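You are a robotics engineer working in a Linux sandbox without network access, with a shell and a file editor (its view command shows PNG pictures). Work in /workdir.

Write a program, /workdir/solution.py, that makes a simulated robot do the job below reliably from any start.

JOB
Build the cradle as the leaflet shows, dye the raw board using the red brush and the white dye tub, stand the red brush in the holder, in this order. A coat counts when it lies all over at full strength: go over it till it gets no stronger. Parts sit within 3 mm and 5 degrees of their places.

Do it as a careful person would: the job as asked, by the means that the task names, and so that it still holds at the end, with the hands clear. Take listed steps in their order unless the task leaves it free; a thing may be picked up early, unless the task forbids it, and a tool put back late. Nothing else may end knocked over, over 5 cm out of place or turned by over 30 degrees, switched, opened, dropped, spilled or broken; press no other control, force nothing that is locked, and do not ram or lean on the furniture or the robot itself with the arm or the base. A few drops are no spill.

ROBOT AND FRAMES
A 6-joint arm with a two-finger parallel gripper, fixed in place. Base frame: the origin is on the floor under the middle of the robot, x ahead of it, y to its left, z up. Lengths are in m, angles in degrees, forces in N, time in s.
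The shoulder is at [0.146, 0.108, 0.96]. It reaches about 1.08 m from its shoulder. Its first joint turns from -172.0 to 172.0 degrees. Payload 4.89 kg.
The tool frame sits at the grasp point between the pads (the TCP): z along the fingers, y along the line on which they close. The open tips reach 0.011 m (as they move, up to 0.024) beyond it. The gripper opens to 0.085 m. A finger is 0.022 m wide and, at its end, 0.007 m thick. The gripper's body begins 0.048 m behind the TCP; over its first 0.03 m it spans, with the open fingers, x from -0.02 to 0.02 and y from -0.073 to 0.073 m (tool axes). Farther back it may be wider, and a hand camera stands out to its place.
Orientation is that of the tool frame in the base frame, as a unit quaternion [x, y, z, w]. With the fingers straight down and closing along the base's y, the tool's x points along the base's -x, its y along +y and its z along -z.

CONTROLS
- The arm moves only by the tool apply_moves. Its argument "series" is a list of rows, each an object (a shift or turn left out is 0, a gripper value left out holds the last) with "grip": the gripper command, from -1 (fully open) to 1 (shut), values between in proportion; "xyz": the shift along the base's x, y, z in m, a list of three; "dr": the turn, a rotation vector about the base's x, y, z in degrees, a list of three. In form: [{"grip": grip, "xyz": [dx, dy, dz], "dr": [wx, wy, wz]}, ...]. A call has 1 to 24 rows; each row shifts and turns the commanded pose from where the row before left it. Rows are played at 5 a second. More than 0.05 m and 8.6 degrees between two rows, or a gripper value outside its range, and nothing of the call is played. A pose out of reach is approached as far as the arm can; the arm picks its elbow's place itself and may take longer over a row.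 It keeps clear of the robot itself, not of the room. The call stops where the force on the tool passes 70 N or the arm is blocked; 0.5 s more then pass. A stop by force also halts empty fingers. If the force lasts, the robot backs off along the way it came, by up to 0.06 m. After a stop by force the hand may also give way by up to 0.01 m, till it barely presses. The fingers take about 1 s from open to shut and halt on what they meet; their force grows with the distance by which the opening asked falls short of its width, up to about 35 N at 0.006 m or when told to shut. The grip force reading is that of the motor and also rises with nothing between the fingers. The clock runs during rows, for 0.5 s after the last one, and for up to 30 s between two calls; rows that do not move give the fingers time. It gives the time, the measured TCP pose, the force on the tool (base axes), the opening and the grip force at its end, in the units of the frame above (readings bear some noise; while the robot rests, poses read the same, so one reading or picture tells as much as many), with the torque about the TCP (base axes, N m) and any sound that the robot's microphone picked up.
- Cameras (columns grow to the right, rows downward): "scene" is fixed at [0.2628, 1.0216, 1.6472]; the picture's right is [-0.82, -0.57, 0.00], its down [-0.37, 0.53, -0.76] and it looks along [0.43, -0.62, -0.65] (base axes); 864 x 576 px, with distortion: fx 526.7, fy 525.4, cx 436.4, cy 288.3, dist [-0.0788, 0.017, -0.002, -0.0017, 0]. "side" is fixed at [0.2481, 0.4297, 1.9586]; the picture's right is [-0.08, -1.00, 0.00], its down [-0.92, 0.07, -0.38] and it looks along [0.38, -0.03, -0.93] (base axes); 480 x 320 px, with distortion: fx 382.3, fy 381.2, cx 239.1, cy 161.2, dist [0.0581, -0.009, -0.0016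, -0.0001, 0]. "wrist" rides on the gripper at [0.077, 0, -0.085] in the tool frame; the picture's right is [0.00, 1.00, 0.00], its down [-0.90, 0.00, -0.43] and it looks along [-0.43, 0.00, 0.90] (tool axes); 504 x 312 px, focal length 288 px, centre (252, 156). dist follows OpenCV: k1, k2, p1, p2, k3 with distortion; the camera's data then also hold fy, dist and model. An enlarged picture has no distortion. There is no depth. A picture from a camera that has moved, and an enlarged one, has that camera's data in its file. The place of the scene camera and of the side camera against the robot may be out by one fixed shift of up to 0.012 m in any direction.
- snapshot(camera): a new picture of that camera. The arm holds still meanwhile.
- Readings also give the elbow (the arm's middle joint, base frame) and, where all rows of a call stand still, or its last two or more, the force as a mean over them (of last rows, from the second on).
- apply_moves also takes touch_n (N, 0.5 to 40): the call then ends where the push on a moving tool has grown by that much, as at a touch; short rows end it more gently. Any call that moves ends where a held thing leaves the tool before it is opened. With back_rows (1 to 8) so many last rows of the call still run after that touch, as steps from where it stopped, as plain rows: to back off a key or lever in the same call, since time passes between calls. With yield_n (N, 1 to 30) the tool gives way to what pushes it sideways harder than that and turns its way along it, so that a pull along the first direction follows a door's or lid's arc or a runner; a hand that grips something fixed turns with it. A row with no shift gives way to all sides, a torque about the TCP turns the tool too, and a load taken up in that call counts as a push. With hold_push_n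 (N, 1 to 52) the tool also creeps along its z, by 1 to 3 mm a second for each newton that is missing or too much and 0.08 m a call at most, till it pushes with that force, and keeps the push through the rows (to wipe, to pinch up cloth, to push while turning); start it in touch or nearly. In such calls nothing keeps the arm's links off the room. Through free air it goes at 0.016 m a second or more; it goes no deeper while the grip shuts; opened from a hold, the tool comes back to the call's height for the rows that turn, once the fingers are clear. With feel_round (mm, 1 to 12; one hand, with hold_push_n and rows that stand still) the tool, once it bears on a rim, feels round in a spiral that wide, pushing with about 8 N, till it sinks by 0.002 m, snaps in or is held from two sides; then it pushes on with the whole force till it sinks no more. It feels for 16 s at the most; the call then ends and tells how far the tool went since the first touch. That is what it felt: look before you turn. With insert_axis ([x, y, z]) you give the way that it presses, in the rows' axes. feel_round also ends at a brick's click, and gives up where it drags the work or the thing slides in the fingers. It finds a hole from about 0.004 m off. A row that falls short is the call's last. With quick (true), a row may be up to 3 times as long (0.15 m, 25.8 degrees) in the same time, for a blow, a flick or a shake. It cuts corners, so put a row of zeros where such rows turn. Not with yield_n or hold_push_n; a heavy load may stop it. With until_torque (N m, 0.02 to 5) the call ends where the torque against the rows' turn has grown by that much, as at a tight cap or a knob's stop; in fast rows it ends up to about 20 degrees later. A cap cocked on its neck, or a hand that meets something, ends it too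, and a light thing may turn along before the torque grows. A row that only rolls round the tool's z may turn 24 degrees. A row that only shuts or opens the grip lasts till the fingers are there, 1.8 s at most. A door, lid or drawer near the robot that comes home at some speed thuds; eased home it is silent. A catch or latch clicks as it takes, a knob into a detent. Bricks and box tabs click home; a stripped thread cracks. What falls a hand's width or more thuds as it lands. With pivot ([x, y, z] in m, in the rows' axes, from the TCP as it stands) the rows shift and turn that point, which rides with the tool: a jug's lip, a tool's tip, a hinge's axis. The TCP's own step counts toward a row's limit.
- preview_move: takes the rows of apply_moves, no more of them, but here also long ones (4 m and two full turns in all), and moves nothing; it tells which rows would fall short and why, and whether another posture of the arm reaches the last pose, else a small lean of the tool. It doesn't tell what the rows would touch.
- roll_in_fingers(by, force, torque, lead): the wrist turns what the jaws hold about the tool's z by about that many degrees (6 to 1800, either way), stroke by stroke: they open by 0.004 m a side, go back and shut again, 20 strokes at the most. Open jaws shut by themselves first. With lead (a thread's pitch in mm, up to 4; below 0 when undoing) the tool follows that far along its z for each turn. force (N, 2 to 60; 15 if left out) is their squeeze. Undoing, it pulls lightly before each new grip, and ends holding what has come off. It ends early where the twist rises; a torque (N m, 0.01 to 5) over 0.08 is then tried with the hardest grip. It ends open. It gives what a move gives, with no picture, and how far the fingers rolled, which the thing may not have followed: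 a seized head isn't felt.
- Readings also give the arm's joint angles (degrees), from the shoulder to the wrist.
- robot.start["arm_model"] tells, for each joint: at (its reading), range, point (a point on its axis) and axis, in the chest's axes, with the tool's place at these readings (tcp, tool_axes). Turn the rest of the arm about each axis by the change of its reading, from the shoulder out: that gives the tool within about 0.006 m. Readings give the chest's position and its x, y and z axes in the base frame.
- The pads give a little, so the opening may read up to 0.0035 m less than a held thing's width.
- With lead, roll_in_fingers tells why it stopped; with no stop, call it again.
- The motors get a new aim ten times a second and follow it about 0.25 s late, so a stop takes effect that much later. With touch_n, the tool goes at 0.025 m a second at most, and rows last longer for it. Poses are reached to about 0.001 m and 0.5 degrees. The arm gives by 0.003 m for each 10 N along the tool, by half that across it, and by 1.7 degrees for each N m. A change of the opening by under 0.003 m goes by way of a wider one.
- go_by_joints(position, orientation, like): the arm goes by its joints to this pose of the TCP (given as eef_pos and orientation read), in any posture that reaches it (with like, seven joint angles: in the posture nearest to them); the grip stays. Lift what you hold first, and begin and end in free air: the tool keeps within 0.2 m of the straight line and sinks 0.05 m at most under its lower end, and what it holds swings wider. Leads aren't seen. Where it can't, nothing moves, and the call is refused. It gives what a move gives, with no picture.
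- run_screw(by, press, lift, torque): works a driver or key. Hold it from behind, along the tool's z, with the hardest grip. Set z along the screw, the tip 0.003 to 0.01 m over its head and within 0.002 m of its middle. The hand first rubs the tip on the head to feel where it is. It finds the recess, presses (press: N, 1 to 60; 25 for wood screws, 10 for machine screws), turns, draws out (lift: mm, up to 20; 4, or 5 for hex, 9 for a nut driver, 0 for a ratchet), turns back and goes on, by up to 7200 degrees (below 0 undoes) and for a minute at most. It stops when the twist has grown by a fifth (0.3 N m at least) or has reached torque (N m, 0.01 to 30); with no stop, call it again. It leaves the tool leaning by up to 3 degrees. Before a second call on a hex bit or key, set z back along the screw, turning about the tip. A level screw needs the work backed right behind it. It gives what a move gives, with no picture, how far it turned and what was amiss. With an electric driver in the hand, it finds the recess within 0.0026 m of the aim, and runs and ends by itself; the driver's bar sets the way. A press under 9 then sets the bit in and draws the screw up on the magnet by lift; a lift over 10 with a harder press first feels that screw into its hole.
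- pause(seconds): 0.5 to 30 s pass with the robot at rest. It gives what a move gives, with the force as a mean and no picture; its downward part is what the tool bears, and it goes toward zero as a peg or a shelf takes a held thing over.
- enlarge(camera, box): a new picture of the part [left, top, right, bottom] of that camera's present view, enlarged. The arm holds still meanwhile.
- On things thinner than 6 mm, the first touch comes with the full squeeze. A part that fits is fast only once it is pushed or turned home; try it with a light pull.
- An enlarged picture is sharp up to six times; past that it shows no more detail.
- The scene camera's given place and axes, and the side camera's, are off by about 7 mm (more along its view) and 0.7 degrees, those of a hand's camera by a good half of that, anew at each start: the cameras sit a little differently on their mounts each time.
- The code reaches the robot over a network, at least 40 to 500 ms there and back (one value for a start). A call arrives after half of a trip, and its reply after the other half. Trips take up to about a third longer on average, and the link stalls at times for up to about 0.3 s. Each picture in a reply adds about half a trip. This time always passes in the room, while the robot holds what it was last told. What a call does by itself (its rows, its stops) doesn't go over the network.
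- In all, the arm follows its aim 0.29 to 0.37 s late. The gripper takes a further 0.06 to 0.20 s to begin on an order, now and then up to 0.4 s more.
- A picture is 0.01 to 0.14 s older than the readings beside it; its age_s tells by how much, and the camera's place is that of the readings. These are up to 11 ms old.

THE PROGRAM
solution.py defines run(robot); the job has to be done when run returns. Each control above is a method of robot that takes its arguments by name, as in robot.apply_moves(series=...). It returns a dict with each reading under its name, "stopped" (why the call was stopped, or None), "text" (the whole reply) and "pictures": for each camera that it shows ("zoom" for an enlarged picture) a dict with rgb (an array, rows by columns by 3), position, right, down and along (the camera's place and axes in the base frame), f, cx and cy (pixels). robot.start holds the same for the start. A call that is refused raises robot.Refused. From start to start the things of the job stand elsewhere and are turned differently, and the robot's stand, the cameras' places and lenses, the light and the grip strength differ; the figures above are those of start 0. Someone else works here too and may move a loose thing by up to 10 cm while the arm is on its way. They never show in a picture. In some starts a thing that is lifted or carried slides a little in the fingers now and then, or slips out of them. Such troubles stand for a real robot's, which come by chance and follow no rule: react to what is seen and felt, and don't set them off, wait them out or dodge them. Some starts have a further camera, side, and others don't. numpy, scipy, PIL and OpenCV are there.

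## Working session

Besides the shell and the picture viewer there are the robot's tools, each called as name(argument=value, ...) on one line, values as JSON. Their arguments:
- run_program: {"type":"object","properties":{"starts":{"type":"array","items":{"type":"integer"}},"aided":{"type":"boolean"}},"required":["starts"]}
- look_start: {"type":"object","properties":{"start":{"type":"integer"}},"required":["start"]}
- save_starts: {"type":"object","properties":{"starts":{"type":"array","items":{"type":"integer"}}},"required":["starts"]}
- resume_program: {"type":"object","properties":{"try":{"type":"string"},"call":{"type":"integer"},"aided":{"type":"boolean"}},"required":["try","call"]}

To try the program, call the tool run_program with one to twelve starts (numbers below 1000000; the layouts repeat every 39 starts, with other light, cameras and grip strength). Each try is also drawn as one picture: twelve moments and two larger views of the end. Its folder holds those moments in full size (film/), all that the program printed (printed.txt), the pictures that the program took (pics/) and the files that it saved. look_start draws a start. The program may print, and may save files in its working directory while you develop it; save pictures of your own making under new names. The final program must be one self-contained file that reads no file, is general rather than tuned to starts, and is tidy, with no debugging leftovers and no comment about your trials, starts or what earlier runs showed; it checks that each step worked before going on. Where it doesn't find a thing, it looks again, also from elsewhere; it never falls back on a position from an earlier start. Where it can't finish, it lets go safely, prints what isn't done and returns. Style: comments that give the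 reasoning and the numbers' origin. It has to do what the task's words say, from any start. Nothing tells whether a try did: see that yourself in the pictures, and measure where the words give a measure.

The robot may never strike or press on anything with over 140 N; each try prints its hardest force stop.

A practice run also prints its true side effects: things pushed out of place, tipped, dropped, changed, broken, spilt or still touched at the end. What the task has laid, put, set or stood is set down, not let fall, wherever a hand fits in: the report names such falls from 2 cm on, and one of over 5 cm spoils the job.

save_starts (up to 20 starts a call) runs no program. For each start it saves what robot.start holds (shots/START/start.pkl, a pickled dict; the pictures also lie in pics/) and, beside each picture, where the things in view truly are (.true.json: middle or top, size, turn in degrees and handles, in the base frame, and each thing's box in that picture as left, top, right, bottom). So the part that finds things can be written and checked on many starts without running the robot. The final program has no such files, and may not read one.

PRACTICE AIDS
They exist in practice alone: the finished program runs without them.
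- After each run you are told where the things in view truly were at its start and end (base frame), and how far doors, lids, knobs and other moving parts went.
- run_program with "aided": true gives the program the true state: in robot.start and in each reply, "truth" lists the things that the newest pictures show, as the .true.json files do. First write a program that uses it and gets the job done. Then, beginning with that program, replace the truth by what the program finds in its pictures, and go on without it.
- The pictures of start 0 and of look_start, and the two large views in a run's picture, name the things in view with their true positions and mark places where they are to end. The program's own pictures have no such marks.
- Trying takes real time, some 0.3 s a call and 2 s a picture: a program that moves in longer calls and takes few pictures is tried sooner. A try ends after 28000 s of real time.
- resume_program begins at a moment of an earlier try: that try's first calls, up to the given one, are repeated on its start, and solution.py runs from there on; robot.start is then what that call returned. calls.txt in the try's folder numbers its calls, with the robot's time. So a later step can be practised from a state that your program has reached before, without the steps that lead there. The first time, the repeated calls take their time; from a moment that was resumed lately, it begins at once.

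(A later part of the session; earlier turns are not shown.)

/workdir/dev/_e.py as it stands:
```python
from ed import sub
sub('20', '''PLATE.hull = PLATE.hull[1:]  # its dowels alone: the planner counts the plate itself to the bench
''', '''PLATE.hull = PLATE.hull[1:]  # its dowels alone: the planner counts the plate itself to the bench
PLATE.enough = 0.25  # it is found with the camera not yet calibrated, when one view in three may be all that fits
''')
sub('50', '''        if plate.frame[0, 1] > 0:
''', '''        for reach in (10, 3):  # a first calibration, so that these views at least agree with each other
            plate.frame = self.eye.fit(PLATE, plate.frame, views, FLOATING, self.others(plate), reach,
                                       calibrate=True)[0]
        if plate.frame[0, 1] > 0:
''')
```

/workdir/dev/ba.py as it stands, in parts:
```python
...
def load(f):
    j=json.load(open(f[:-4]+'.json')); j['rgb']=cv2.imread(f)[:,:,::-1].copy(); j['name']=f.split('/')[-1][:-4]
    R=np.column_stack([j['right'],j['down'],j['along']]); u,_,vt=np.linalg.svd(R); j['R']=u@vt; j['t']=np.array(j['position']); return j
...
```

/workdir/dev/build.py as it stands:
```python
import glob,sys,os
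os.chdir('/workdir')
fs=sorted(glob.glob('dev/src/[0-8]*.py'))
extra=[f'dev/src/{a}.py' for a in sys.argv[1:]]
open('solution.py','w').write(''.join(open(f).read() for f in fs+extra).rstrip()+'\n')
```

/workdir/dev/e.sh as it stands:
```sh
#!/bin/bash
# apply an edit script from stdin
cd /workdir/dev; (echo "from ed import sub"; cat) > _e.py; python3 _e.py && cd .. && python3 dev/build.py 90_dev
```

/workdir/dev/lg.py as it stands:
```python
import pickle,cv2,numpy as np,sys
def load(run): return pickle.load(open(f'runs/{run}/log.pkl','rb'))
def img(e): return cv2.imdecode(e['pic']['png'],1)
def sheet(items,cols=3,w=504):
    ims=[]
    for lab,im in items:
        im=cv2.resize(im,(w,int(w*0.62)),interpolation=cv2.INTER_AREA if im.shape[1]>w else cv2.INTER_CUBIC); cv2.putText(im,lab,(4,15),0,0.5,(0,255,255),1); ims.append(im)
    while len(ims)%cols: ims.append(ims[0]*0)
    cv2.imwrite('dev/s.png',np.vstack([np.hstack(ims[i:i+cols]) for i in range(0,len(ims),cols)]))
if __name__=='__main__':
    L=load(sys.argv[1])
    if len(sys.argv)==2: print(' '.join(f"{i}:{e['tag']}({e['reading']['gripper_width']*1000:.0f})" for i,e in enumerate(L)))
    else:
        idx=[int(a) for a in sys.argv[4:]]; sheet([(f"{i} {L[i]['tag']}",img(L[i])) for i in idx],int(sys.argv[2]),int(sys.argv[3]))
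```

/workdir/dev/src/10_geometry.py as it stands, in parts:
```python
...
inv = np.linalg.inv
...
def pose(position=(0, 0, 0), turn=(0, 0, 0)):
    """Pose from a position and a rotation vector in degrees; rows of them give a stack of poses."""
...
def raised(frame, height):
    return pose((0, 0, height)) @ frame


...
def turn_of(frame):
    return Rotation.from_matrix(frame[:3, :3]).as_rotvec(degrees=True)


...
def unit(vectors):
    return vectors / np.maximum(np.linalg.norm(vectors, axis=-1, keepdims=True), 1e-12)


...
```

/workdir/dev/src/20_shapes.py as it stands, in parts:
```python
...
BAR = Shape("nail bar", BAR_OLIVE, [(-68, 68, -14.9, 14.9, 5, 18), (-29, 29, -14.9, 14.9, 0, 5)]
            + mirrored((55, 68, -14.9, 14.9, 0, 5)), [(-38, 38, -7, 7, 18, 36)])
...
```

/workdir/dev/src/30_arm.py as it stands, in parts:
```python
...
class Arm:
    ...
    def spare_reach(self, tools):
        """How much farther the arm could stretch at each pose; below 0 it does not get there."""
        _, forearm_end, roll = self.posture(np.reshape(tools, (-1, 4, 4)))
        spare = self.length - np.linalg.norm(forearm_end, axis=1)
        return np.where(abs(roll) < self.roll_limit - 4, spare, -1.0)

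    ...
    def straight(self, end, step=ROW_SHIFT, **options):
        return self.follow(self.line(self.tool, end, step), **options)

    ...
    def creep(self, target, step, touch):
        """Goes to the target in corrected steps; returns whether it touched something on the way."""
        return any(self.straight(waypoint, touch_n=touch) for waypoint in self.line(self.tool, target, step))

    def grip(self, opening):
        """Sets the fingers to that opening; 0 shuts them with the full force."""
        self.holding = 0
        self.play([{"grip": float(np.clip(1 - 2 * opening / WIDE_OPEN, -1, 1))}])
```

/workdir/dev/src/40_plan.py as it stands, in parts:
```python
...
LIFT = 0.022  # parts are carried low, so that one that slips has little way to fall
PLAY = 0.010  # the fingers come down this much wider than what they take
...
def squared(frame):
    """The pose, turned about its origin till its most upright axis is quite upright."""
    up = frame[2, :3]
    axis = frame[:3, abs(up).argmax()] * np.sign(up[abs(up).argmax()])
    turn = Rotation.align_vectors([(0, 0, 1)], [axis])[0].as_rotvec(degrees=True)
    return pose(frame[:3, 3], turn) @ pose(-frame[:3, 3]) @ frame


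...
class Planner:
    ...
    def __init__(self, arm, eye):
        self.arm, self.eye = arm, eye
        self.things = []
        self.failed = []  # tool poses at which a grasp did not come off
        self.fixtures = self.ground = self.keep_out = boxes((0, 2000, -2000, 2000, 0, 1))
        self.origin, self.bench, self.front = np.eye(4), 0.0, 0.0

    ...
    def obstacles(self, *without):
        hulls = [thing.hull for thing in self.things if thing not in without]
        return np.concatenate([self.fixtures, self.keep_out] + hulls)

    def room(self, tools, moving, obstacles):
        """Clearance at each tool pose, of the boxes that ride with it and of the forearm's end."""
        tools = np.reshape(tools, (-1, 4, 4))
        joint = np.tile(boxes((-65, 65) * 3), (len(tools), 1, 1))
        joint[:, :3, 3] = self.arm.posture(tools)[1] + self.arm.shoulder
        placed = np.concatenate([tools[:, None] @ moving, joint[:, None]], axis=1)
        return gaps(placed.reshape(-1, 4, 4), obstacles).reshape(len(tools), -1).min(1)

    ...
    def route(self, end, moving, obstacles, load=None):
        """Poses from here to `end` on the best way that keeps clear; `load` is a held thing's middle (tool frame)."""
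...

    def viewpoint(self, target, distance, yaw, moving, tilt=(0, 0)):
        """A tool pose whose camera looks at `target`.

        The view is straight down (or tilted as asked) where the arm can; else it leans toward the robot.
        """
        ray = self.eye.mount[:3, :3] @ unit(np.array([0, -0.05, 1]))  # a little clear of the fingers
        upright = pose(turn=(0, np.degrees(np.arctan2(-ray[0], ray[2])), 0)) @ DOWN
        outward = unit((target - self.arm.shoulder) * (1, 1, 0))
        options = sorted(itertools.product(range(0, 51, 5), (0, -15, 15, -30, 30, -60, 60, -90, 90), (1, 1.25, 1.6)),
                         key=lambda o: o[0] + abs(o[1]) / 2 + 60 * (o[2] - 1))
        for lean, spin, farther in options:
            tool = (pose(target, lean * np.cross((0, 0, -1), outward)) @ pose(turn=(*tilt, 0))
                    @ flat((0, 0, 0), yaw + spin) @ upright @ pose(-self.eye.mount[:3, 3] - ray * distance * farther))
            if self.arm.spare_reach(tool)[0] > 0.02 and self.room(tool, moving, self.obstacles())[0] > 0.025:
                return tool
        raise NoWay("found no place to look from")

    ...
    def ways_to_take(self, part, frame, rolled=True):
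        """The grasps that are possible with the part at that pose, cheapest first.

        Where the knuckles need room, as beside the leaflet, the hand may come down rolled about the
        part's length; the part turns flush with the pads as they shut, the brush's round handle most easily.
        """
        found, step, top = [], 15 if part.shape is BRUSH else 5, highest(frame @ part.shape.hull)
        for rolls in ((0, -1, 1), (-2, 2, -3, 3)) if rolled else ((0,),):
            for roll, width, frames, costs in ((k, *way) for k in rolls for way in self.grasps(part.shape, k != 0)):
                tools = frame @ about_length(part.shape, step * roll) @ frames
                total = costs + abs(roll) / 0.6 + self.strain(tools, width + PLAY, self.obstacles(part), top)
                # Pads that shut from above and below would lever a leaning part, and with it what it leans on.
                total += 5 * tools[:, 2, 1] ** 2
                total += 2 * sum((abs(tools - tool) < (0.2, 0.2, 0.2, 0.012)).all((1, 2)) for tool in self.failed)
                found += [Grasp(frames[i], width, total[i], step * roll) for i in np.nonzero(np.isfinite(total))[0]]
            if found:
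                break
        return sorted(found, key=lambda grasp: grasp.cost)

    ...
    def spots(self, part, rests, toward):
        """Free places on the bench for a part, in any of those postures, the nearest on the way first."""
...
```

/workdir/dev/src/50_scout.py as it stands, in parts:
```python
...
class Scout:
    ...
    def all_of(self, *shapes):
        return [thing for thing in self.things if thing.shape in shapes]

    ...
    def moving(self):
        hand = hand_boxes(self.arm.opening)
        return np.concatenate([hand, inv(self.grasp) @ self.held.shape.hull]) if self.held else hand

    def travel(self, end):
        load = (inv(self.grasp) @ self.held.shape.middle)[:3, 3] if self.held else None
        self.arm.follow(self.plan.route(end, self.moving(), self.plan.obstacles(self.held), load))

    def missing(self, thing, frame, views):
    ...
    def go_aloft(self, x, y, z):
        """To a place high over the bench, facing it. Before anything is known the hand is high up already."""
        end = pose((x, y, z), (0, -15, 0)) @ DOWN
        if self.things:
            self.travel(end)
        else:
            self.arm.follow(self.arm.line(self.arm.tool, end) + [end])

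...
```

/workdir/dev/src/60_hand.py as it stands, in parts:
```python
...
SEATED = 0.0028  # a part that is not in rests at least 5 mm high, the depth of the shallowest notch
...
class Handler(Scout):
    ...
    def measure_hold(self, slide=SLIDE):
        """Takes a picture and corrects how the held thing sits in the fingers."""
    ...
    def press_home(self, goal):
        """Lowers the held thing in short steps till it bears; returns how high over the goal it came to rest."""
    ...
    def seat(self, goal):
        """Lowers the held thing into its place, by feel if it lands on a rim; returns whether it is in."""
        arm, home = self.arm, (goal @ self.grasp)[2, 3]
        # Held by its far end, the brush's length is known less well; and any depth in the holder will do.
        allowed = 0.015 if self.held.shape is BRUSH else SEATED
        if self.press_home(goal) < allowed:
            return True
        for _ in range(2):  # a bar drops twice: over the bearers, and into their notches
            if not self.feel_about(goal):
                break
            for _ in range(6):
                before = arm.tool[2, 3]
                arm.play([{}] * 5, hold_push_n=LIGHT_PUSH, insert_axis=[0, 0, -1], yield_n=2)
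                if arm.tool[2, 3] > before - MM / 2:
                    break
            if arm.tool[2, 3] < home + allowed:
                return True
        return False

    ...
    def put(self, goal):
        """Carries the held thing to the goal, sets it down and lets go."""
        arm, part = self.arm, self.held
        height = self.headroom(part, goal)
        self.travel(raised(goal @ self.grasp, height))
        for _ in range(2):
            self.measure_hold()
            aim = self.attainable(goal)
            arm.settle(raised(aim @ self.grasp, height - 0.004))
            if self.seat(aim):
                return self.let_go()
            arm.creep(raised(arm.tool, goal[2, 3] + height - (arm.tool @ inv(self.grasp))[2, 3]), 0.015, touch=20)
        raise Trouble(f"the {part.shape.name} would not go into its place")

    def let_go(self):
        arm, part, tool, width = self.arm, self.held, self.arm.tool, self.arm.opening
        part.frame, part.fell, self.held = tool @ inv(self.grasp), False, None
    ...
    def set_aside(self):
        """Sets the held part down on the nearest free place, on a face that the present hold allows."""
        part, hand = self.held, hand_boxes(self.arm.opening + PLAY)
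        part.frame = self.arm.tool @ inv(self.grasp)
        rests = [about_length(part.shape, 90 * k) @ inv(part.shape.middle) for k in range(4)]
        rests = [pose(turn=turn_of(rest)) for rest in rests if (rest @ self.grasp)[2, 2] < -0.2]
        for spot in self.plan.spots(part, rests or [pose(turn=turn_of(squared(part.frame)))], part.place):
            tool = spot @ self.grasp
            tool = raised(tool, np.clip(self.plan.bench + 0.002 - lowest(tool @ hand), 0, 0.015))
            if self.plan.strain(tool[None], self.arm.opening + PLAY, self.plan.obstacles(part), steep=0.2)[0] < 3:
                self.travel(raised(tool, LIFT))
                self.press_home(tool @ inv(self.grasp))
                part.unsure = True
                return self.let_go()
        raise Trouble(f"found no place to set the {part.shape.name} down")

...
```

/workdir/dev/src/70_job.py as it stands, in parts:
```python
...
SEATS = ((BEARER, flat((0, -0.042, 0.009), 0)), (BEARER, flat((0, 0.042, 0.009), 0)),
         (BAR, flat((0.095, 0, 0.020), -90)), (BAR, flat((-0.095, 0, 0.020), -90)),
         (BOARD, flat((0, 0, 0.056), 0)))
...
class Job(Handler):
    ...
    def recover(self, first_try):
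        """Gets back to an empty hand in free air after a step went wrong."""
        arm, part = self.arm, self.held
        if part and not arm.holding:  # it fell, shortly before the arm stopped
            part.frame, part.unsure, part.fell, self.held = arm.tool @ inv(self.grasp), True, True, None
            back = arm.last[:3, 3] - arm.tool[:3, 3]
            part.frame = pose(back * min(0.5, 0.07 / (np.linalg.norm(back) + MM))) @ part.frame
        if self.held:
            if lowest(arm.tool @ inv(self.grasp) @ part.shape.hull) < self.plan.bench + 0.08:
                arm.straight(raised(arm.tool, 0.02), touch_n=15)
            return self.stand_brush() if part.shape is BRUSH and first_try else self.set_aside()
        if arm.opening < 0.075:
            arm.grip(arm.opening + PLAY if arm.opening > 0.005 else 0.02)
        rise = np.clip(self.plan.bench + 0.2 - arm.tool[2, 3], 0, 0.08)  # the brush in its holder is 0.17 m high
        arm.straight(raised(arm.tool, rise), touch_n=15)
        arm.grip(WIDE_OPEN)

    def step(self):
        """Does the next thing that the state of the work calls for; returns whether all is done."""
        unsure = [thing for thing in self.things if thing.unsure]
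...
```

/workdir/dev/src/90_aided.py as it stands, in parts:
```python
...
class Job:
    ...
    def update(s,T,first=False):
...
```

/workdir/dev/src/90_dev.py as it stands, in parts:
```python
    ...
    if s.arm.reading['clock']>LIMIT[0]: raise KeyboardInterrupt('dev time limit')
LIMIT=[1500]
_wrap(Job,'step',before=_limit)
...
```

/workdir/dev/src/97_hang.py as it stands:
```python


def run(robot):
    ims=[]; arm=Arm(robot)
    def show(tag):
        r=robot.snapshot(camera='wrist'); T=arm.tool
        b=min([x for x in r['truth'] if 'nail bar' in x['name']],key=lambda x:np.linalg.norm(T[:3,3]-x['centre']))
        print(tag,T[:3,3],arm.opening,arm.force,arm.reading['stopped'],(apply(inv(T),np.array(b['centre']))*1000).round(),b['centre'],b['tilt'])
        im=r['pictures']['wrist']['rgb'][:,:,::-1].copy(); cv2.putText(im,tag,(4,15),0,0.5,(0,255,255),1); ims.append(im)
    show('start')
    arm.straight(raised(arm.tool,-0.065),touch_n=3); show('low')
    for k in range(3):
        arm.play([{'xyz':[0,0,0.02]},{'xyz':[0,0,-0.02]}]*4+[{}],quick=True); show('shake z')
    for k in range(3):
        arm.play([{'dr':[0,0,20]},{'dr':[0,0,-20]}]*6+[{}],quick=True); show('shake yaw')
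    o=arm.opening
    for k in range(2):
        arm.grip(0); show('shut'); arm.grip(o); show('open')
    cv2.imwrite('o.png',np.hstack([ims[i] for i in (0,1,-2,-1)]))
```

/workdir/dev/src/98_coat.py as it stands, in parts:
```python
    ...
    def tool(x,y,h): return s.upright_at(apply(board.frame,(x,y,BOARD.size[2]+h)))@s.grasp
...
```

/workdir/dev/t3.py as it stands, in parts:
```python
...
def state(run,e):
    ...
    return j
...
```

```bash
cd /workdir && dev/e.sh <<'EOF'
sub('70', '''            arm.grip(arm.opening + PLAY if arm.opening > 0.005 else 0.02)
''', '''            arm.grip(arm.opening + PLAY if arm.opening > 0.005 else 0.02)
        if part and part.shape is BAR:
            # A fingertip may have jammed askew between the 18 mm long nails: a pinch squares the bar and frees it.
            arm.straight(raised(arm.tool, 0.018), touch_n=15)
            for opening in (0, 0.02, 0, 0.02):
                arm.grip(opening)
''')
sub('60', '''        for _ in range(2):
            self.measure_hold()
''', '''        for last_try in (False, True):
            self.measure_hold()
''')
sub('60', '''                return self.let_go()
            arm.creep(raised(arm.tool, goal''', '''                return self.let_go()
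            if last_try and (arm.tool - aim @ self.grasp)[2, 3] < 2 * SEATED:
                part.unsure = True  # a fingertip may have landed first: let go, and look whether it drops in
                self.let_go()
                break
            arm.creep(raised(arm.tool, goal''')
sub('40', '''    def viewpoint(self''', '''    def way_out(self, moving, obstacles):
        """The pose 5 cm to the side or up, in the direction in which the clearance grows most."""
        steps = unit(np.array(list(itertools.product((-1, 0, 1), (-1, 0, 1), (0, 1)))))
        ways = np.array([pose(np.linspace(0.01 * step, 0.05 * step, 5)) @ self.arm.tool for step in steps])
        room = self.room(ways, moving, obstacles).reshape(len(ways), -1)
        reached = self.arm.spare_reach(ways[:, -1]) >= min(self.arm.spare_reach(self.arm.tool)[0], 0.008)
        return ways[reached][(room.min(1) + 0.2 * room[:, -1])[reached].argmax(), -1]

    def viewpoint(self''')
sub('50', '''        self.arm.follow(self.plan.route(end, self.moving(), self.plan.obstacles(self.held), load))
''', '''        moving, obstacles = self.moving(), self.plan.obstacles(self.held)
        try:
            path = self.plan.route(end, moving, obstacles, load)
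        except NoWay:  # the hand may be in a corner from which all the usual ways graze something
            self.arm.straight(self.plan.way_out(moving, obstacles), touch_n=15)
            path = self.plan.route(end, moving, obstacles, load)
        self.arm.follow(path)
''')
sub('60', '''        for spot in self.plan.spots(part, rests or [pose(turn=turn_of(squared(part.frame)))], part.place):
''', '''        spots = self.plan.spots(part, rests or [pose(turn=turn_of(squared(part.frame)))], part.place)
        for spot in (spot for spot in spots if not self.plan.times_failed(spot)):
''')
sub('60', '''                self.travel(raised(tool, LIFT))
                self.press_home(tool @ inv(self.grasp))
''', '''                self.plan.failed.append(spot)  # until it is reached
                self.travel(raised(tool, LIFT))
                self.plan.failed.pop()
                self.press_home(tool @ inv(self.grasp))
''')
sub('40', '''                total += 2 * sum((abs(tools - tool) < (0.2, 0.2, 0.2, 0.012)).all((1, 2)) for tool in self.failed)
''', '''                total += 2 * self.times_failed(tools)
''')
sub('40', '''    def room(self, tools''', '''    def times_failed(self, poses):
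        """How often a pose within about 12 mm and 12 degrees of each of these has come to nothing."""
        return sum((abs(poses - other) < (0.2, 0.2, 0.2, 0.012)).all((-2, -1)) for other in self.failed)

    def room(self, tools''')
sub('40', "# tool poses at which a grasp did not come off", "# poses at which a grasp did not come off, or to which a part could not be carried")
EOF
cat > dev/t45.py <<'EOF'
import sys; sys.path[:0]=['.','dev']
from t3 import *
run='054_start1020'; L=lg.load(run); e=L[22]
for held in (True,False):
  for up in (0.02,0.04,0.06,0.1):
    j=state(run,e); j.plan.front=0.19; j.arm.reading=dict(e['reading'])
    bar=min(j.all_of(BAR),key=lambda b:np.linalg.norm(b.place-j.arm.tool[:3,3]))
    if held: j.held=bar; j.grasp=e['held'][1]
    else: bar.frame=j.plan.origin@SEATS[2][1]
    def follow(path,**k):
        T=path[-1]; print('   move',((T-j.arm.tool)[:3,3]*1000).round()); j.arm.reading.update(eef_pos=T[:3,3],orientation=Rotation.from_matrix(T[:3,:3]).as_quat())
    j.arm.follow=follow; j.arm.reading['eef_pos']=raised(j.arm.tool,up)[:3,3]; j.press_home=lambda g:0; j.let_go=lambda:0
    for k in range(4):
        t=time.time()
        try: j.set_aside() if held else j.go_aloft(0.55,0.1,1.25); print(held,up,'ok',round(time.time()-t,1)); break
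        except NoWay as x: print(held,up,x,round(time.time()-t,1))
EOF
python3 dev/t45.py
```

```text
   move [ 29. -29.  29.]
   move [-213.  253.  -69.]
True 0.02 ok 4.5
   move [ 35. -35.   0.]
   move [-220.  259.  -60.]
True 0.04 ok 4.0
   move [ 35. -35.   0.]
   move [-220.  259.  -80.]
True 0.06 ok 3.4
   move [  0. -50.   0.]
   move [-184.  274. -120.]
True 0.1 ok 3.2
   move [ 29. -29.  29.]
   move [-299. -105.  330.]
False 0.02 ok 1.4
   move [ 35. -35.   0.]
   move [-306.  -98.  338.]
False 0.04 ok 1.7
   move [ 35. -35.   0.]
   move [-306.  -98.  318.]
False 0.06 ok 1.6
   move [  0. -50.   0.]
   move [-270.  -84.  278.]
False 0.1 ok 1.5
```

```bash
cd /workdir && python3 - <<'EOF'
p='dev/src/97_hang.py'; s=open(p).read()
s=s[:s.index("    show('start')")]+'''    arm.straight(raised(arm.tool,0.018),touch_n=15); show('up')
    for o in (0,0.02,0,0.02): arm.grip(o); show(str(o))
'''
open(p,'w').write(s)
EOF
python3 dev/build.py 97_hang
```

```text
(no output)
```

resume_program(try="054_start1026", call=168, aided=true)

```text
start 1026: the program ran to its end; ended at 323 s after 10 calls; force stops 0; side effects: none; picture: runs/058_start1026/film.png
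truly, at the start (base frame, m): notched bearer middle [0.754, 0.478, 0.812], turned -97.0 degrees; short nail bar middle [0.748, -0.188, 0.818], turned 10.0 degrees; notched bearer middle [0.815, 0.482, 0.812], turned -87.0 degrees; short nail bar middle [0.846, -0.145, 0.818], turned -142.0 degrees; raw board middle [0.78, 0.075, 0.808], turned -69.0 degrees; red brush middle [0.928, -0.115, 0.886], turned -90.0 degrees; white dye tub middle [0.768, 0.265, 0.828], turned 169.0 degrees; holder top [0.928, -0.115, 0.804], turned -90.0 degrees
truly, at the end (base frame, m): notched bearer middle [0.947, 0.19, 0.821], turned -90.0 degrees; short nail bar middle [0.751, -0.187, 0.818], turned 11.0 degrees; notched bearer middle [0.863, 0.19, 0.821], turned -90.0 degrees; short nail bar middle [0.905, 0.285, 0.838], turned -90.0 degrees; raw board middle [0.78, 0.075, 0.808], turned -69.0 degrees; red brush middle [0.928, -0.115, 0.886], turned -90.0 degrees; white dye tub middle [0.768, 0.265, 0.828], turned 169.0 degrees; holder top [0.928, -0.115, 0.804], turned -90.0 degrees; dyed maple slat middle [1.06, -0.195, 0.828], turned -89.0 degrees
up [ 0.7467 -0.1872  0.8667] 0.0204 [ 0.06  0.03 -0.6 ] None [  1. -10.  31.] [0.757, -0.186, 0.836] 0
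0 [ 0.7467 -0.1872  0.8665] 0.0024 [-0.01  0.   -0.29] None [-0. -6. 30.] [0.752, -0.186, 0.836] 1
0.02 [ 0.7467 -0.1872  0.8665] 0.02 [ 0.09  0.34 -0.19] None [ 1. -4. 48.] [0.751, -0.187, 0.818] 0
0 [ 0.7467 -0.1872  0.8665] 0.0 [ 0.01 -0.16 -0.05] None [ 1. -4. 48.] [0.751, -0.187, 0.818] 0
0.02 [ 0.7467 -0.1872  0.8665] 0.0202 [ 0.08 -0.02  0.18] None [ 1. -4. 48.] [0.751, -0.187, 0.818] 0
```

```bash
cd /workdir && sed -i 's/^LIMIT=\[1500\]/LIMIT=[2200]/' dev/src/90_dev.py && python3 dev/build.py 90_dev
```

```text
(no output)
```

run_program(starts=[1020,1026,1031,1032,1033,1034,1035,1036,1037,1038,1039,1040], aided=true)

```text
start 1020: the program ran to its end; ended at 908 s after 407 calls; force stops 0; side effects: none; picture: runs/059_start1020/film.png
truly, at the start (base frame, m): notched bearer middle [0.602, 0.459, 0.812], turned -88.0 degrees; short nail bar middle [0.766, -0.074, 0.818], turned -7.0 degrees; notched bearer middle [0.656, 0.448, 0.812], turned -91.0 degrees; short nail bar middle [0.627, -0.128, 0.818], turned 78.0 degrees; raw board middle [0.612, 0.165, 0.808], turned 84.0 degrees; red brush middle [0.778, -0.165, 0.886], turned -90.0 degrees; white dye tub middle [0.789, -0.271, 0.828], turned 77.0 degrees; holder top [0.778, -0.165, 0.804], turned -90.0 degrees
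truly, at the end (base frame, m): notched bearer middle [0.797, 0.14, 0.821], turned -90.0 degrees; short nail bar middle [0.755, 0.235, 0.838], turned -90.0 degrees; notched bearer middle [0.713, 0.14, 0.821], turned -90.0 degrees; short nail bar middle [0.755, 0.045, 0.838], turned -90.0 degrees; raw board middle [0.755, 0.14, 0.864], turned 90.0 degrees; red brush middle [0.777, -0.164, 0.886], turned -90.0 degrees; white dye tub middle [0.789, -0.271, 0.828], turned 77.0 degrees; holder top [0.778, -0.165, 0.804], turned -90.0 degrees
Done: cradle built, board dyed, brush in its holder. | setbacks 0

start 1026: the program ran to its end; ended at 774 s after 418 calls; force stops 0; side effects: none; picture: runs/059_start1026/film.png
truly, at the start (base frame, m): notched bearer middle [0.754, 0.478, 0.812], turned -97.0 degrees; short nail bar middle [0.748, -0.188, 0.818], turned 10.0 degrees; notched bearer middle [0.815, 0.482, 0.812], turned -87.0 degrees; short nail bar middle [0.846, -0.145, 0.818], turned -142.0 degrees; raw board middle [0.78, 0.075, 0.808], turned -69.0 degrees; red brush middle [0.928, -0.115, 0.886], turned -90.0 degrees; white dye tub middle [0.768, 0.265, 0.828], turned 169.0 degrees; holder top [0.928, -0.115, 0.804], turned -90.0 degrees
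truly, at the end (base frame, m): notched bearer middle [0.947, 0.19, 0.821], turned -90.0 degrees; short nail bar middle [0.905, 0.095, 0.838], turned -90.0 degrees; notched bearer middle [0.863, 0.19, 0.821], turned -90.0 degrees; short nail bar middle [0.906, 0.286, 0.838], turned -90.0 degrees; raw board middle [0.905, 0.19, 0.864], turned -90.0 degrees; red brush middle [0.927, -0.115, 0.886], turned -90.0 degrees; white dye tub middle [0.768, 0.265, 0.828], turned 169.0 degrees; holder top [0.928, -0.115, 0.804], turned -90.0 degrees
Done: cradle built, board dyed, brush in its holder. | setbacks 0

start 1031: the program ran to its end; ended at 728 s after 404 calls; force stops 0; side effects: none; picture: runs/059_start1031/film.png
truly, at the start (base frame, m): notched bearer middle [0.646, 0.591, 0.812], turned 95.0 degrees; short nail bar middle [0.697, 0.069, 0.818], turned -160.0 degrees; notched bearer middle [0.725, 0.608, 0.812], turned -89.0 degrees; short nail bar middle [0.795, -0.097, 0.818], turned -72.0 degrees; raw board middle [0.67, 0.3, 0.808], turned -102.0 degrees; red brush middle [0.828, -0.015, 0.886], turned -90.0 degrees; white dye tub middle [0.835, 0.084, 0.828], turned 12.0 degrees; holder top [0.828, -0.015, 0.804], turned -90.0 degrees
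truly, at the end (base frame, m): notched bearer middle [0.847, 0.29, 0.821], turned 90.0 degrees; short nail bar middle [0.805, 0.195, 0.838], turned -90.0 degrees; notched bearer middle [0.763, 0.29, 0.821], turned -90.0 degrees; short nail bar middle [0.805, 0.385, 0.838], turned -90.0 degrees; raw board middle [0.805, 0.291, 0.864], turned -90.0 degrees; red brush middle [0.828, -0.016, 0.886], turned -90.0 degrees; white dye tub middle [0.835, 0.084, 0.828], turned 12.0 degrees; holder top [0.828, -0.015, 0.804], turned -90.0 degrees
Done: cradle built, board dyed, brush in its holder. | setbacks 0

start 1032: the program ran to its end; ended at 1002 s after 541 calls; force stops 0; side effects: none; picture: runs/059_start1032/film.png
truly, at the start (base frame, m): notched bearer middle [0.692, 0.367, 0.812], turned -91.0 degrees; short nail bar middle [0.692, -0.196, 0.818], turned 2.0 degrees; notched bearer middle [0.738, 0.39, 0.812], turned -88.0 degrees; short nail bar middle [0.878, -0.325, 0.818], turned -137.0 degrees; raw board middle [0.728, 0.072, 0.808], turned 85.0 degrees; red brush middle [0.878, -0.215, 0.886], turned -90.0 degrees; white dye tub middle [0.817, -0.118, 0.828], turned -64.0 degrees; holder top [0.878, -0.215, 0.804], turned -90.0 degrees
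truly, at the end (base frame, m): notched bearer middle [0.897, 0.09, 0.821], turned -90.0 degrees; short nail bar middle [0.855, 0.185, 0.838], turned -90.0 degrees; notched bearer middle [0.813, 0.09, 0.821], turned -90.0 degrees; short nail bar middle [0.854, -0.005, 0.838], turned -90.0 degrees; raw board middle [0.855, 0.09, 0.864], turned 90.0 degrees; red brush middle [0.878, -0.216, 0.886], turned -90.0 degrees; white dye tub middle [0.817, -0.118, 0.828], turned -64.0 degrees; holder top [0.878, -0.215, 0.804], turned -90.0 degrees
Done: cradle built, board dyed, brush in its holder. | setbacks 0

start 1033: the program ran to its end; ended at 854 s after 433 calls; force stops 0; side effects: none; picture: runs/059_start1033/film.png
truly, at the start (base frame, m): notched bearer middle [0.749, 0.517, 0.812], turned -85.0 degrees; short nail bar middle [0.756, -0.009, 0.818], turned -31.0 degrees; notched bearer middle [0.813, 0.526, 0.812], turned -93.0 degrees; short nail bar middle [0.842, -0.016, 0.818], turned -3.0 degrees; raw board middle [0.764, 0.248, 0.808], turned -87.0 degrees; red brush middle [0.928, -0.065, 0.886], turned -90.0 degrees; white dye tub middle [0.942, 0.038, 0.828], turned -6.0 degrees
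truly, at the end (base frame, m): notched bearer middle [0.947, 0.239, 0.821], turned -90.0 degrees; short nail bar middle [0.905, 0.335, 0.838], turned -90.0 degrees; notched bearer middle [0.863, 0.24, 0.821], turned -90.0 degrees; short nail bar middle [0.906, 0.145, 0.838], turned -90.0 degrees; raw board middle [0.905, 0.24, 0.864], turned -90.0 degrees; red brush middle [0.929, -0.065, 0.886], turned -90.0 degrees; white dye tub middle [0.942, 0.038, 0.828], turned -6.0 degrees; holder top [0.928, -0.065, 0.804], turned -90.0 degrees
Done: cradle built, board dyed, brush in its holder. | setbacks 1

start 1034: the program ran to its end; ended at 860 s after 419 calls; force stops 0; side effects: none; picture: runs/059_start1034/film.png
truly, at the start (base frame, m): notched bearer middle [0.648, 0.43, 0.812], turned -98.0 degrees; short nail bar middle [0.643, -0.059, 0.818], turned -1.0 degrees; notched bearer middle [0.723, 0.483, 0.812], turned -87.0 degrees; short nail bar middle [0.738, -0.038, 0.818], turned 32.0 degrees; raw board middle [0.667, 0.171, 0.808], turned -88.0 degrees; red brush middle [0.828, -0.115, 0.886], turned -90.0 degrees; white dye tub middle [0.855, -0.009, 0.828], turned 91.0 degrees; holder top [0.828, -0.115, 0.804], turned -90.0 degrees
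truly, at the end (base frame, m): notched bearer middle [0.847, 0.19, 0.821], turned -90.0 degrees; short nail bar middle [0.805, 0.286, 0.838], turned -90.0 degrees; notched bearer middle [0.763, 0.19, 0.821], turned -90.0 degrees; short nail bar middle [0.805, 0.095, 0.838], turned -90.0 degrees; raw board middle [0.805, 0.189, 0.864], turned -90.0 degrees; red brush middle [0.828, -0.115, 0.886], turned -90.0 degrees; white dye tub middle [0.855, -0.009, 0.828], turned 91.0 degrees; holder top [0.828, -0.115, 0.804], turned -90.0 degrees
Done: cradle built, board dyed, brush in its holder. | setbacks 1

start 1035: the program ran to its end; ended at 798 s after 433 calls; force stops 0; side effects: none; picture: runs/059_start1035/film.png
truly, at the start (base frame, m): notched bearer middle [0.617, 0.567, 0.812], turned -91.0 degrees; short nail bar middle [0.613, 0.063, 0.818], turned -4.0 degrees; notched bearer middle [0.662, 0.588, 0.812], turned -88.0 degrees; short nail bar middle [0.687, -0.11, 0.818], turned 38.0 degrees; raw board middle [0.632, 0.296, 0.808], turned -90.0 degrees; red brush middle [0.778, -0.015, 0.886], turned -90.0 degrees; white dye tub middle [0.778, 0.091, 0.828], turned -30.0 degrees; holder top [0.778, -0.015, 0.804], turned -90.0 degrees
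truly, at the end (base frame, m): notched bearer middle [0.797, 0.29, 0.821], turned -90.0 degrees; short nail bar middle [0.755, 0.385, 0.838], turned -90.0 degrees; notched bearer middle [0.713, 0.29, 0.821], turned -90.0 degrees; short nail bar middle [0.754, 0.195, 0.838], turned -90.0 degrees; raw board middle [0.754, 0.291, 0.864], turned -90.0 degrees; red brush middle [0.776, -0.015, 0.886], turned -90.0 degrees; white dye tub middle [0.778, 0.091, 0.828], turned -30.0 degrees; holder top [0.778, -0.015, 0.804], turned -90.0 degrees
Done: cradle built, board dyed, brush in its holder. | setbacks 1

start 1036: the program ran to its end; ended at 860 s after 445 calls; force stops 0; side effects: none; picture: runs/059_start1036/film.png
truly, at the start (base frame, m): notched bearer middle [0.701, 0.499, 0.812], turned -91.0 degrees; short nail bar middle [0.707, -0.064, 0.818], turned -174.0 degrees; notched bearer middle [0.757, 0.479, 0.812], turned -87.0 degrees; short nail bar middle [0.824, -0.004, 0.818], turned 38.0 degrees; raw board middle [0.709, 0.172, 0.808], turned -85.0 degrees; red brush middle [0.878, -0.115, 0.886], turned -90.0 degrees; white dye tub middle [0.862, -0.226, 0.828], turned -156.0 degrees; holder top [0.878, -0.115, 0.804], turned -90.0 degrees
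truly, at the end (base frame, m): notched bearer middle [0.897, 0.189, 0.821], turned -90.0 degrees; short nail bar middle [0.854, 0.285, 0.838], turned -90.0 degrees; notched bearer middle [0.813, 0.189, 0.821], turned -90.0 degrees; short nail bar middle [0.855, 0.094, 0.838], turned -90.0 degrees; raw board middle [0.855, 0.19, 0.864], turned -90.0 degrees; red brush middle [0.877, -0.116, 0.886], turned -90.0 degrees; white dye tub middle [0.862, -0.226, 0.828], turned -156.0 degrees; holder top [0.878, -0.115, 0.804], turned -90.0 degrees
Done: cradle built, board dyed, brush in its holder. | setbacks 2

start 1037: the program ran to its end; ended at 766 s after 423 calls; force stops 0; side effects: none; picture: runs/059_start1037/film.png
truly, at the start (base frame, m): notched bearer middle [0.759, 0.541, 0.812], turned -92.0 degrees; short nail bar middle [0.753, -0.007, 0.818], turned 20.0 degrees; notched bearer middle [0.821, 0.57, 0.812], turned 84.0 degrees; short nail bar middle [0.887, -0.121, 0.818], turned -88.0 degrees; raw board middle [0.759, 0.282, 0.808], turned -74.0 degrees; red brush middle [0.928, -0.015, 0.886], turned -90.0 degrees; white dye tub middle [0.871, 0.08, 0.828], turned -112.0 degrees; holder top [0.928, -0.015, 0.804], turned -90.0 degrees
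truly, at the end (base frame, m): notched bearer middle [0.947, 0.29, 0.821], turned -90.0 degrees; short nail bar middle [0.905, 0.195, 0.838], turned -90.0 degrees; notched bearer middle [0.863, 0.29, 0.821], turned 90.0 degrees; short nail bar middle [0.904, 0.385, 0.838], turned -90.0 degrees; raw board middle [0.904, 0.29, 0.864], turned -90.0 degrees; red brush middle [0.926, -0.015, 0.886], turned -89.0 degrees; white dye tub middle [0.871, 0.08, 0.828], turned -112.0 degrees; holder top [0.928, -0.015, 0.804], turned -90.0 degrees
Done: cradle built, board dyed, brush in its holder. | setbacks 0

start 1038: the program ran to its end; ended at 1110 s after 576 calls; force stops 0; side effects: none; picture: runs/059_start1038/film.png
truly, at the start (base frame, m): notched bearer middle [0.702, 0.495, 0.812], turned -98.0 degrees; short nail bar middle [0.709, -0.04, 0.818], turned -14.0 degrees; notched bearer middle [0.774, 0.487, 0.812], turned -95.0 degrees; short nail bar middle [0.797, -0.036, 0.818], turned 169.0 degrees; raw board middle [0.709, 0.226, 0.808], turned -91.0 degrees; red brush middle [0.878, -0.115, 0.886], turned -90.0 degrees; white dye tub middle [0.81, -0.2, 0.828], turned 10.0 degrees; holder top [0.878, -0.115, 0.804], turned -90.0 degrees
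truly, at the end (base frame, m): notched bearer middle [0.897, 0.19, 0.821], turned -90.0 degrees; short nail bar middle [0.855, 0.285, 0.838], turned -90.0 degrees; notched bearer middle [0.813, 0.19, 0.821], turned -90.0 degrees; short nail bar middle [0.854, 0.095, 0.838], turned -90.0 degrees; raw board middle [0.855, 0.19, 0.864], turned -91.0 degrees; red brush middle [0.878, -0.115, 0.886], turned -89.0 degrees; white dye tub middle [0.809, -0.2, 0.828], turned 11.0 degrees; holder top [0.878, -0.115, 0.804], turned -90.0 degrees
Done: cradle built, board dyed, brush in its holder. | setbacks 2

start 1039: the program ran to its end; ended at 931 s after 437 calls; force stops 0; side effects: none; picture: runs/059_start1039/film.png
truly, at the start (base frame, m): notched bearer middle [0.606, 0.583, 0.812], turned -90.0 degrees; short nail bar middle [0.596, 0.094, 0.818], turned 3.0 degrees; notched bearer middle [0.666, 0.565, 0.812], turned -87.0 degrees; short nail bar middle [0.658, 0.09, 0.818], turned -171.0 degrees; raw board middle [0.62, 0.298, 0.808], turned -84.0 degrees; red brush middle [0.778, -0.015, 0.886], turned -90.0 degrees; white dye tub middle [0.778, 0.084, 0.828], turned -158.0 degrees; holder top [0.778, -0.015, 0.804], turned -90.0 degrees
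truly, at the end (base frame, m): notched bearer middle [0.797, 0.289, 0.821], turned -90.0 degrees; short nail bar middle [0.755, 0.385, 0.838], turned -90.0 degrees; notched bearer middle [0.713, 0.289, 0.821], turned -90.0 degrees; short nail bar middle [0.755, 0.194, 0.838], turned -90.0 degrees; raw board middle [0.755, 0.29, 0.864], turned -90.0 degrees; red brush middle [0.777, -0.015, 0.886], turned -90.0 degrees; white dye tub middle [0.778, 0.084, 0.828], turned -158.0 degrees; holder top [0.778, -0.015, 0.804], turned -90.0 degrees
Done: cradle built, board dyed, brush in its holder. | setbacks 2

start 1040: the program ran to its end; ended at 730 s after 420 calls; force stops 0; side effects: none; picture: runs/059_start1040/film.png
truly, at the start (base frame, m): notched bearer middle [0.652, 0.437, 0.812], turned -86.0 degrees; short nail bar middle [0.659, -0.129, 0.818], turned 177.0 degrees; notched bearer middle [0.715, 0.454, 0.812], turned -93.0 degrees; short nail bar middle [0.802, -0.278, 0.818], turned 122.0 degrees; raw board middle [0.683, 0.115, 0.808], turned -87.0 degrees; red brush middle [0.828, -0.165, 0.886], turned -90.0 degrees; white dye tub middle [0.797, -0.081, 0.828], turned 113.0 degrees; holder top [0.828, -0.165, 0.804], turned -90.0 degrees
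truly, at the end (base frame, m): notched bearer middle [0.847, 0.14, 0.821], turned -90.0 degrees; short nail bar middle [0.806, 0.235, 0.838], turned -90.0 degrees; notched bearer middle [0.763, 0.14, 0.821], turned -90.0 degrees; short nail bar middle [0.804, 0.045, 0.838], turned -90.0 degrees; raw board middle [0.805, 0.14, 0.864], turned -90.0 degrees; red brush middle [0.828, -0.161, 0.887], turned -90.0 degrees; white dye tub middle [0.797, -0.081, 0.828], turned 113.0 degrees; holder top [0.828, -0.165, 0.804], turned -90.0 degrees
Done: cradle built, board dyed, brush in its holder. | setbacks 0
```

```bash
cd /workdir && cat > dev/sb.sh <<'EOF'
#!/bin/bash
# setbacks, failed feelings and number of coat readings of a batch
for r in runs/$1_start*; do echo "== ${r#*start} coats $(grep -c '  coat' $r/log.txt) takes $(grep -c '^take' $r/log.txt) maxcost $(grep '^take' $r/log.txt | sed 's/.*cost //; s/ .*//' | sort -n | tail -1)"; grep -E "DROP|Setback|found q|felt False|Error" $r/log.txt | sed 's/  */ /g; s/nail bar/bar/g; s/Setback: /!/; s/it slipped out of the fingers/slip/; s/ F \[.*//' | cut -c1-100 | uniq | head -14; done
EOF
chmod +x dev/sb.sh; dev/sb.sh 059
```

```text
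== 1020 coats 3 takes 6 maxcost 7.4
== 1026 coats 3 takes 6 maxcost 3.2
== 1031 coats 3 takes 6 maxcost 2.9
== 1032 coats 5 takes 6 maxcost 3.7
== 1033 coats 3 takes 7 maxcost 3.4
!the bearer is not where it was
 found q0.87 [0.773 0.607 0.799] bearer err [ 0.1 -0.7 -0.6] yaw 0.1
== 1034 coats 3 takes 7 maxcost 3.2
!the bearer is not where it was
 found q0.89 [0.688 0.565 0.8 ] bearer err [ 0.1 -0.7 -0.3] yaw 0.5
== 1035 coats 3 takes 7 maxcost 3.5
!the bearer is not where it was
 found q0.88 [0.573 0.62 0.799] bearer err [-0.7 0.7 -0.8] yaw 0.3
== 1036 coats 3 takes 8 maxcost 4.3
!the bar lies otherwise than was planned for
== 1037 coats 3 takes 6 maxcost 3.2
== 1038 coats 3 takes 10 maxcost 7.7
!slip
 found q0.89 [0.751 0.228 0.8 ] board err [ 1. 1.7 -0.1] yaw 0.2
!slip
 found q0.70 [ 0.82 -0.074 0.8 ] red brush err [ 0.1 0.7 -0.4] tilt 90/90
== 1039 coats 3 takes 8 maxcost 3.6
!the bearer lies otherwise than was planned for
== 1040 coats 3 takes 6 maxcost 2.8
```

```bash
cd /workdir && grep -E "  coat|paint F" runs/059_start1032/log.txt | cut -c1-140; grep -E "  coat" runs/059_start1031/log.txt
```

```text
   coat #40 [20, 21, 22, 22, 21, 20, 20, 19, 22, 21, 21, 21, 21, 21, 21, 21]
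   paint F [-0.5, 0.5, 2.6, 3.1, 3.2, 3.7, 3.1, 3.1, 3.0, 3.1, 2.8, 4.1, 2.6, 3.5, 2.9, -0.1]
   paint F [-0.5, -0.7, 2.0, 2.4, 2.9, 3.8, 2.9, 2.3, 2.1, 3.1, 2.5, 2.9, 3.4, 2.6, 2.4, -0.3]
   coat #45 [32, 35, 36, 33, 34, 34, 32, 31, 31, 31, 32, 32, 34, 33, 16, 31]
   paint F [-0.1, 0.1, 1.9, 3.3, 3.0, 3.5, 2.7, 2.9, 2.6, 2.8, 2.0, 3.7, 2.8, 3.0, 2.7, -0.3]
   paint F [-0.4, 0.0, 1.9, 2.7, 3.0, 2.6, 3.3, 2.9, 1.7, 3.2, 2.7, 2.3, 3.0, 2.0, 2.3, -0.1]
   coat #50 [33, 35, 36, 33, 34, 35, 32, 31, 32, 31, 32, 32, 34, 33, 24, 31]
   paint F [-0.2, -0.2, 1.3, 2.8, 2.3, 3.7, 3.1, 2.8, 2.7, 2.8, 2.7, 3.7, 2.6, 2.4, 2.5, -0.3]
   paint F [-0.2, -0.1, 1.7, 2.9, 2.7, 3.7, 3.2, 2.7, 2.8, 3.0, 2.4, 3.0, 3.1, 2.8, 2.6, -0.1]
   coat #55 [33, 35, 36, 33, 34, 35, 32, 31, 32, 31, 32, 32, 34, 33, 27, 31]
   paint F [-0.5, 0.2, 2.3, 2.6, 3.2, 4.0, 2.8, 2.4, 2.1, 2.3, 2.9, 3.9, 2.9, 3.2, 2.0, -0.2]
   paint F [-0.4, 0.7, 2.7, 2.5, 2.7, 3.1, 3.1, 2.8, 2.6, 2.6, 2.5, 3.2, 3.5, 2.9, 2.9, -0.3]
   coat #60 [33, 35, 36, 33, 36, 35, 33, 31, 32, 31, 32, 32, 34, 33, 16, 31]
   coat #40 [26, 26, 28, 27, 26, 25, 25, 27, 27, 27, 27, 28, 27, 27, 27, 27]
   coat #45 [33, 34, 36, 33, 34, 33, 30, 30, 36, 37, 39, 36, 37, 36, 36, 34]
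   coat #50 [33, 34, 35, 33, 34, 32, 29, 30, 35, 37, 38, 36, 36, 37, 35, 34]
```

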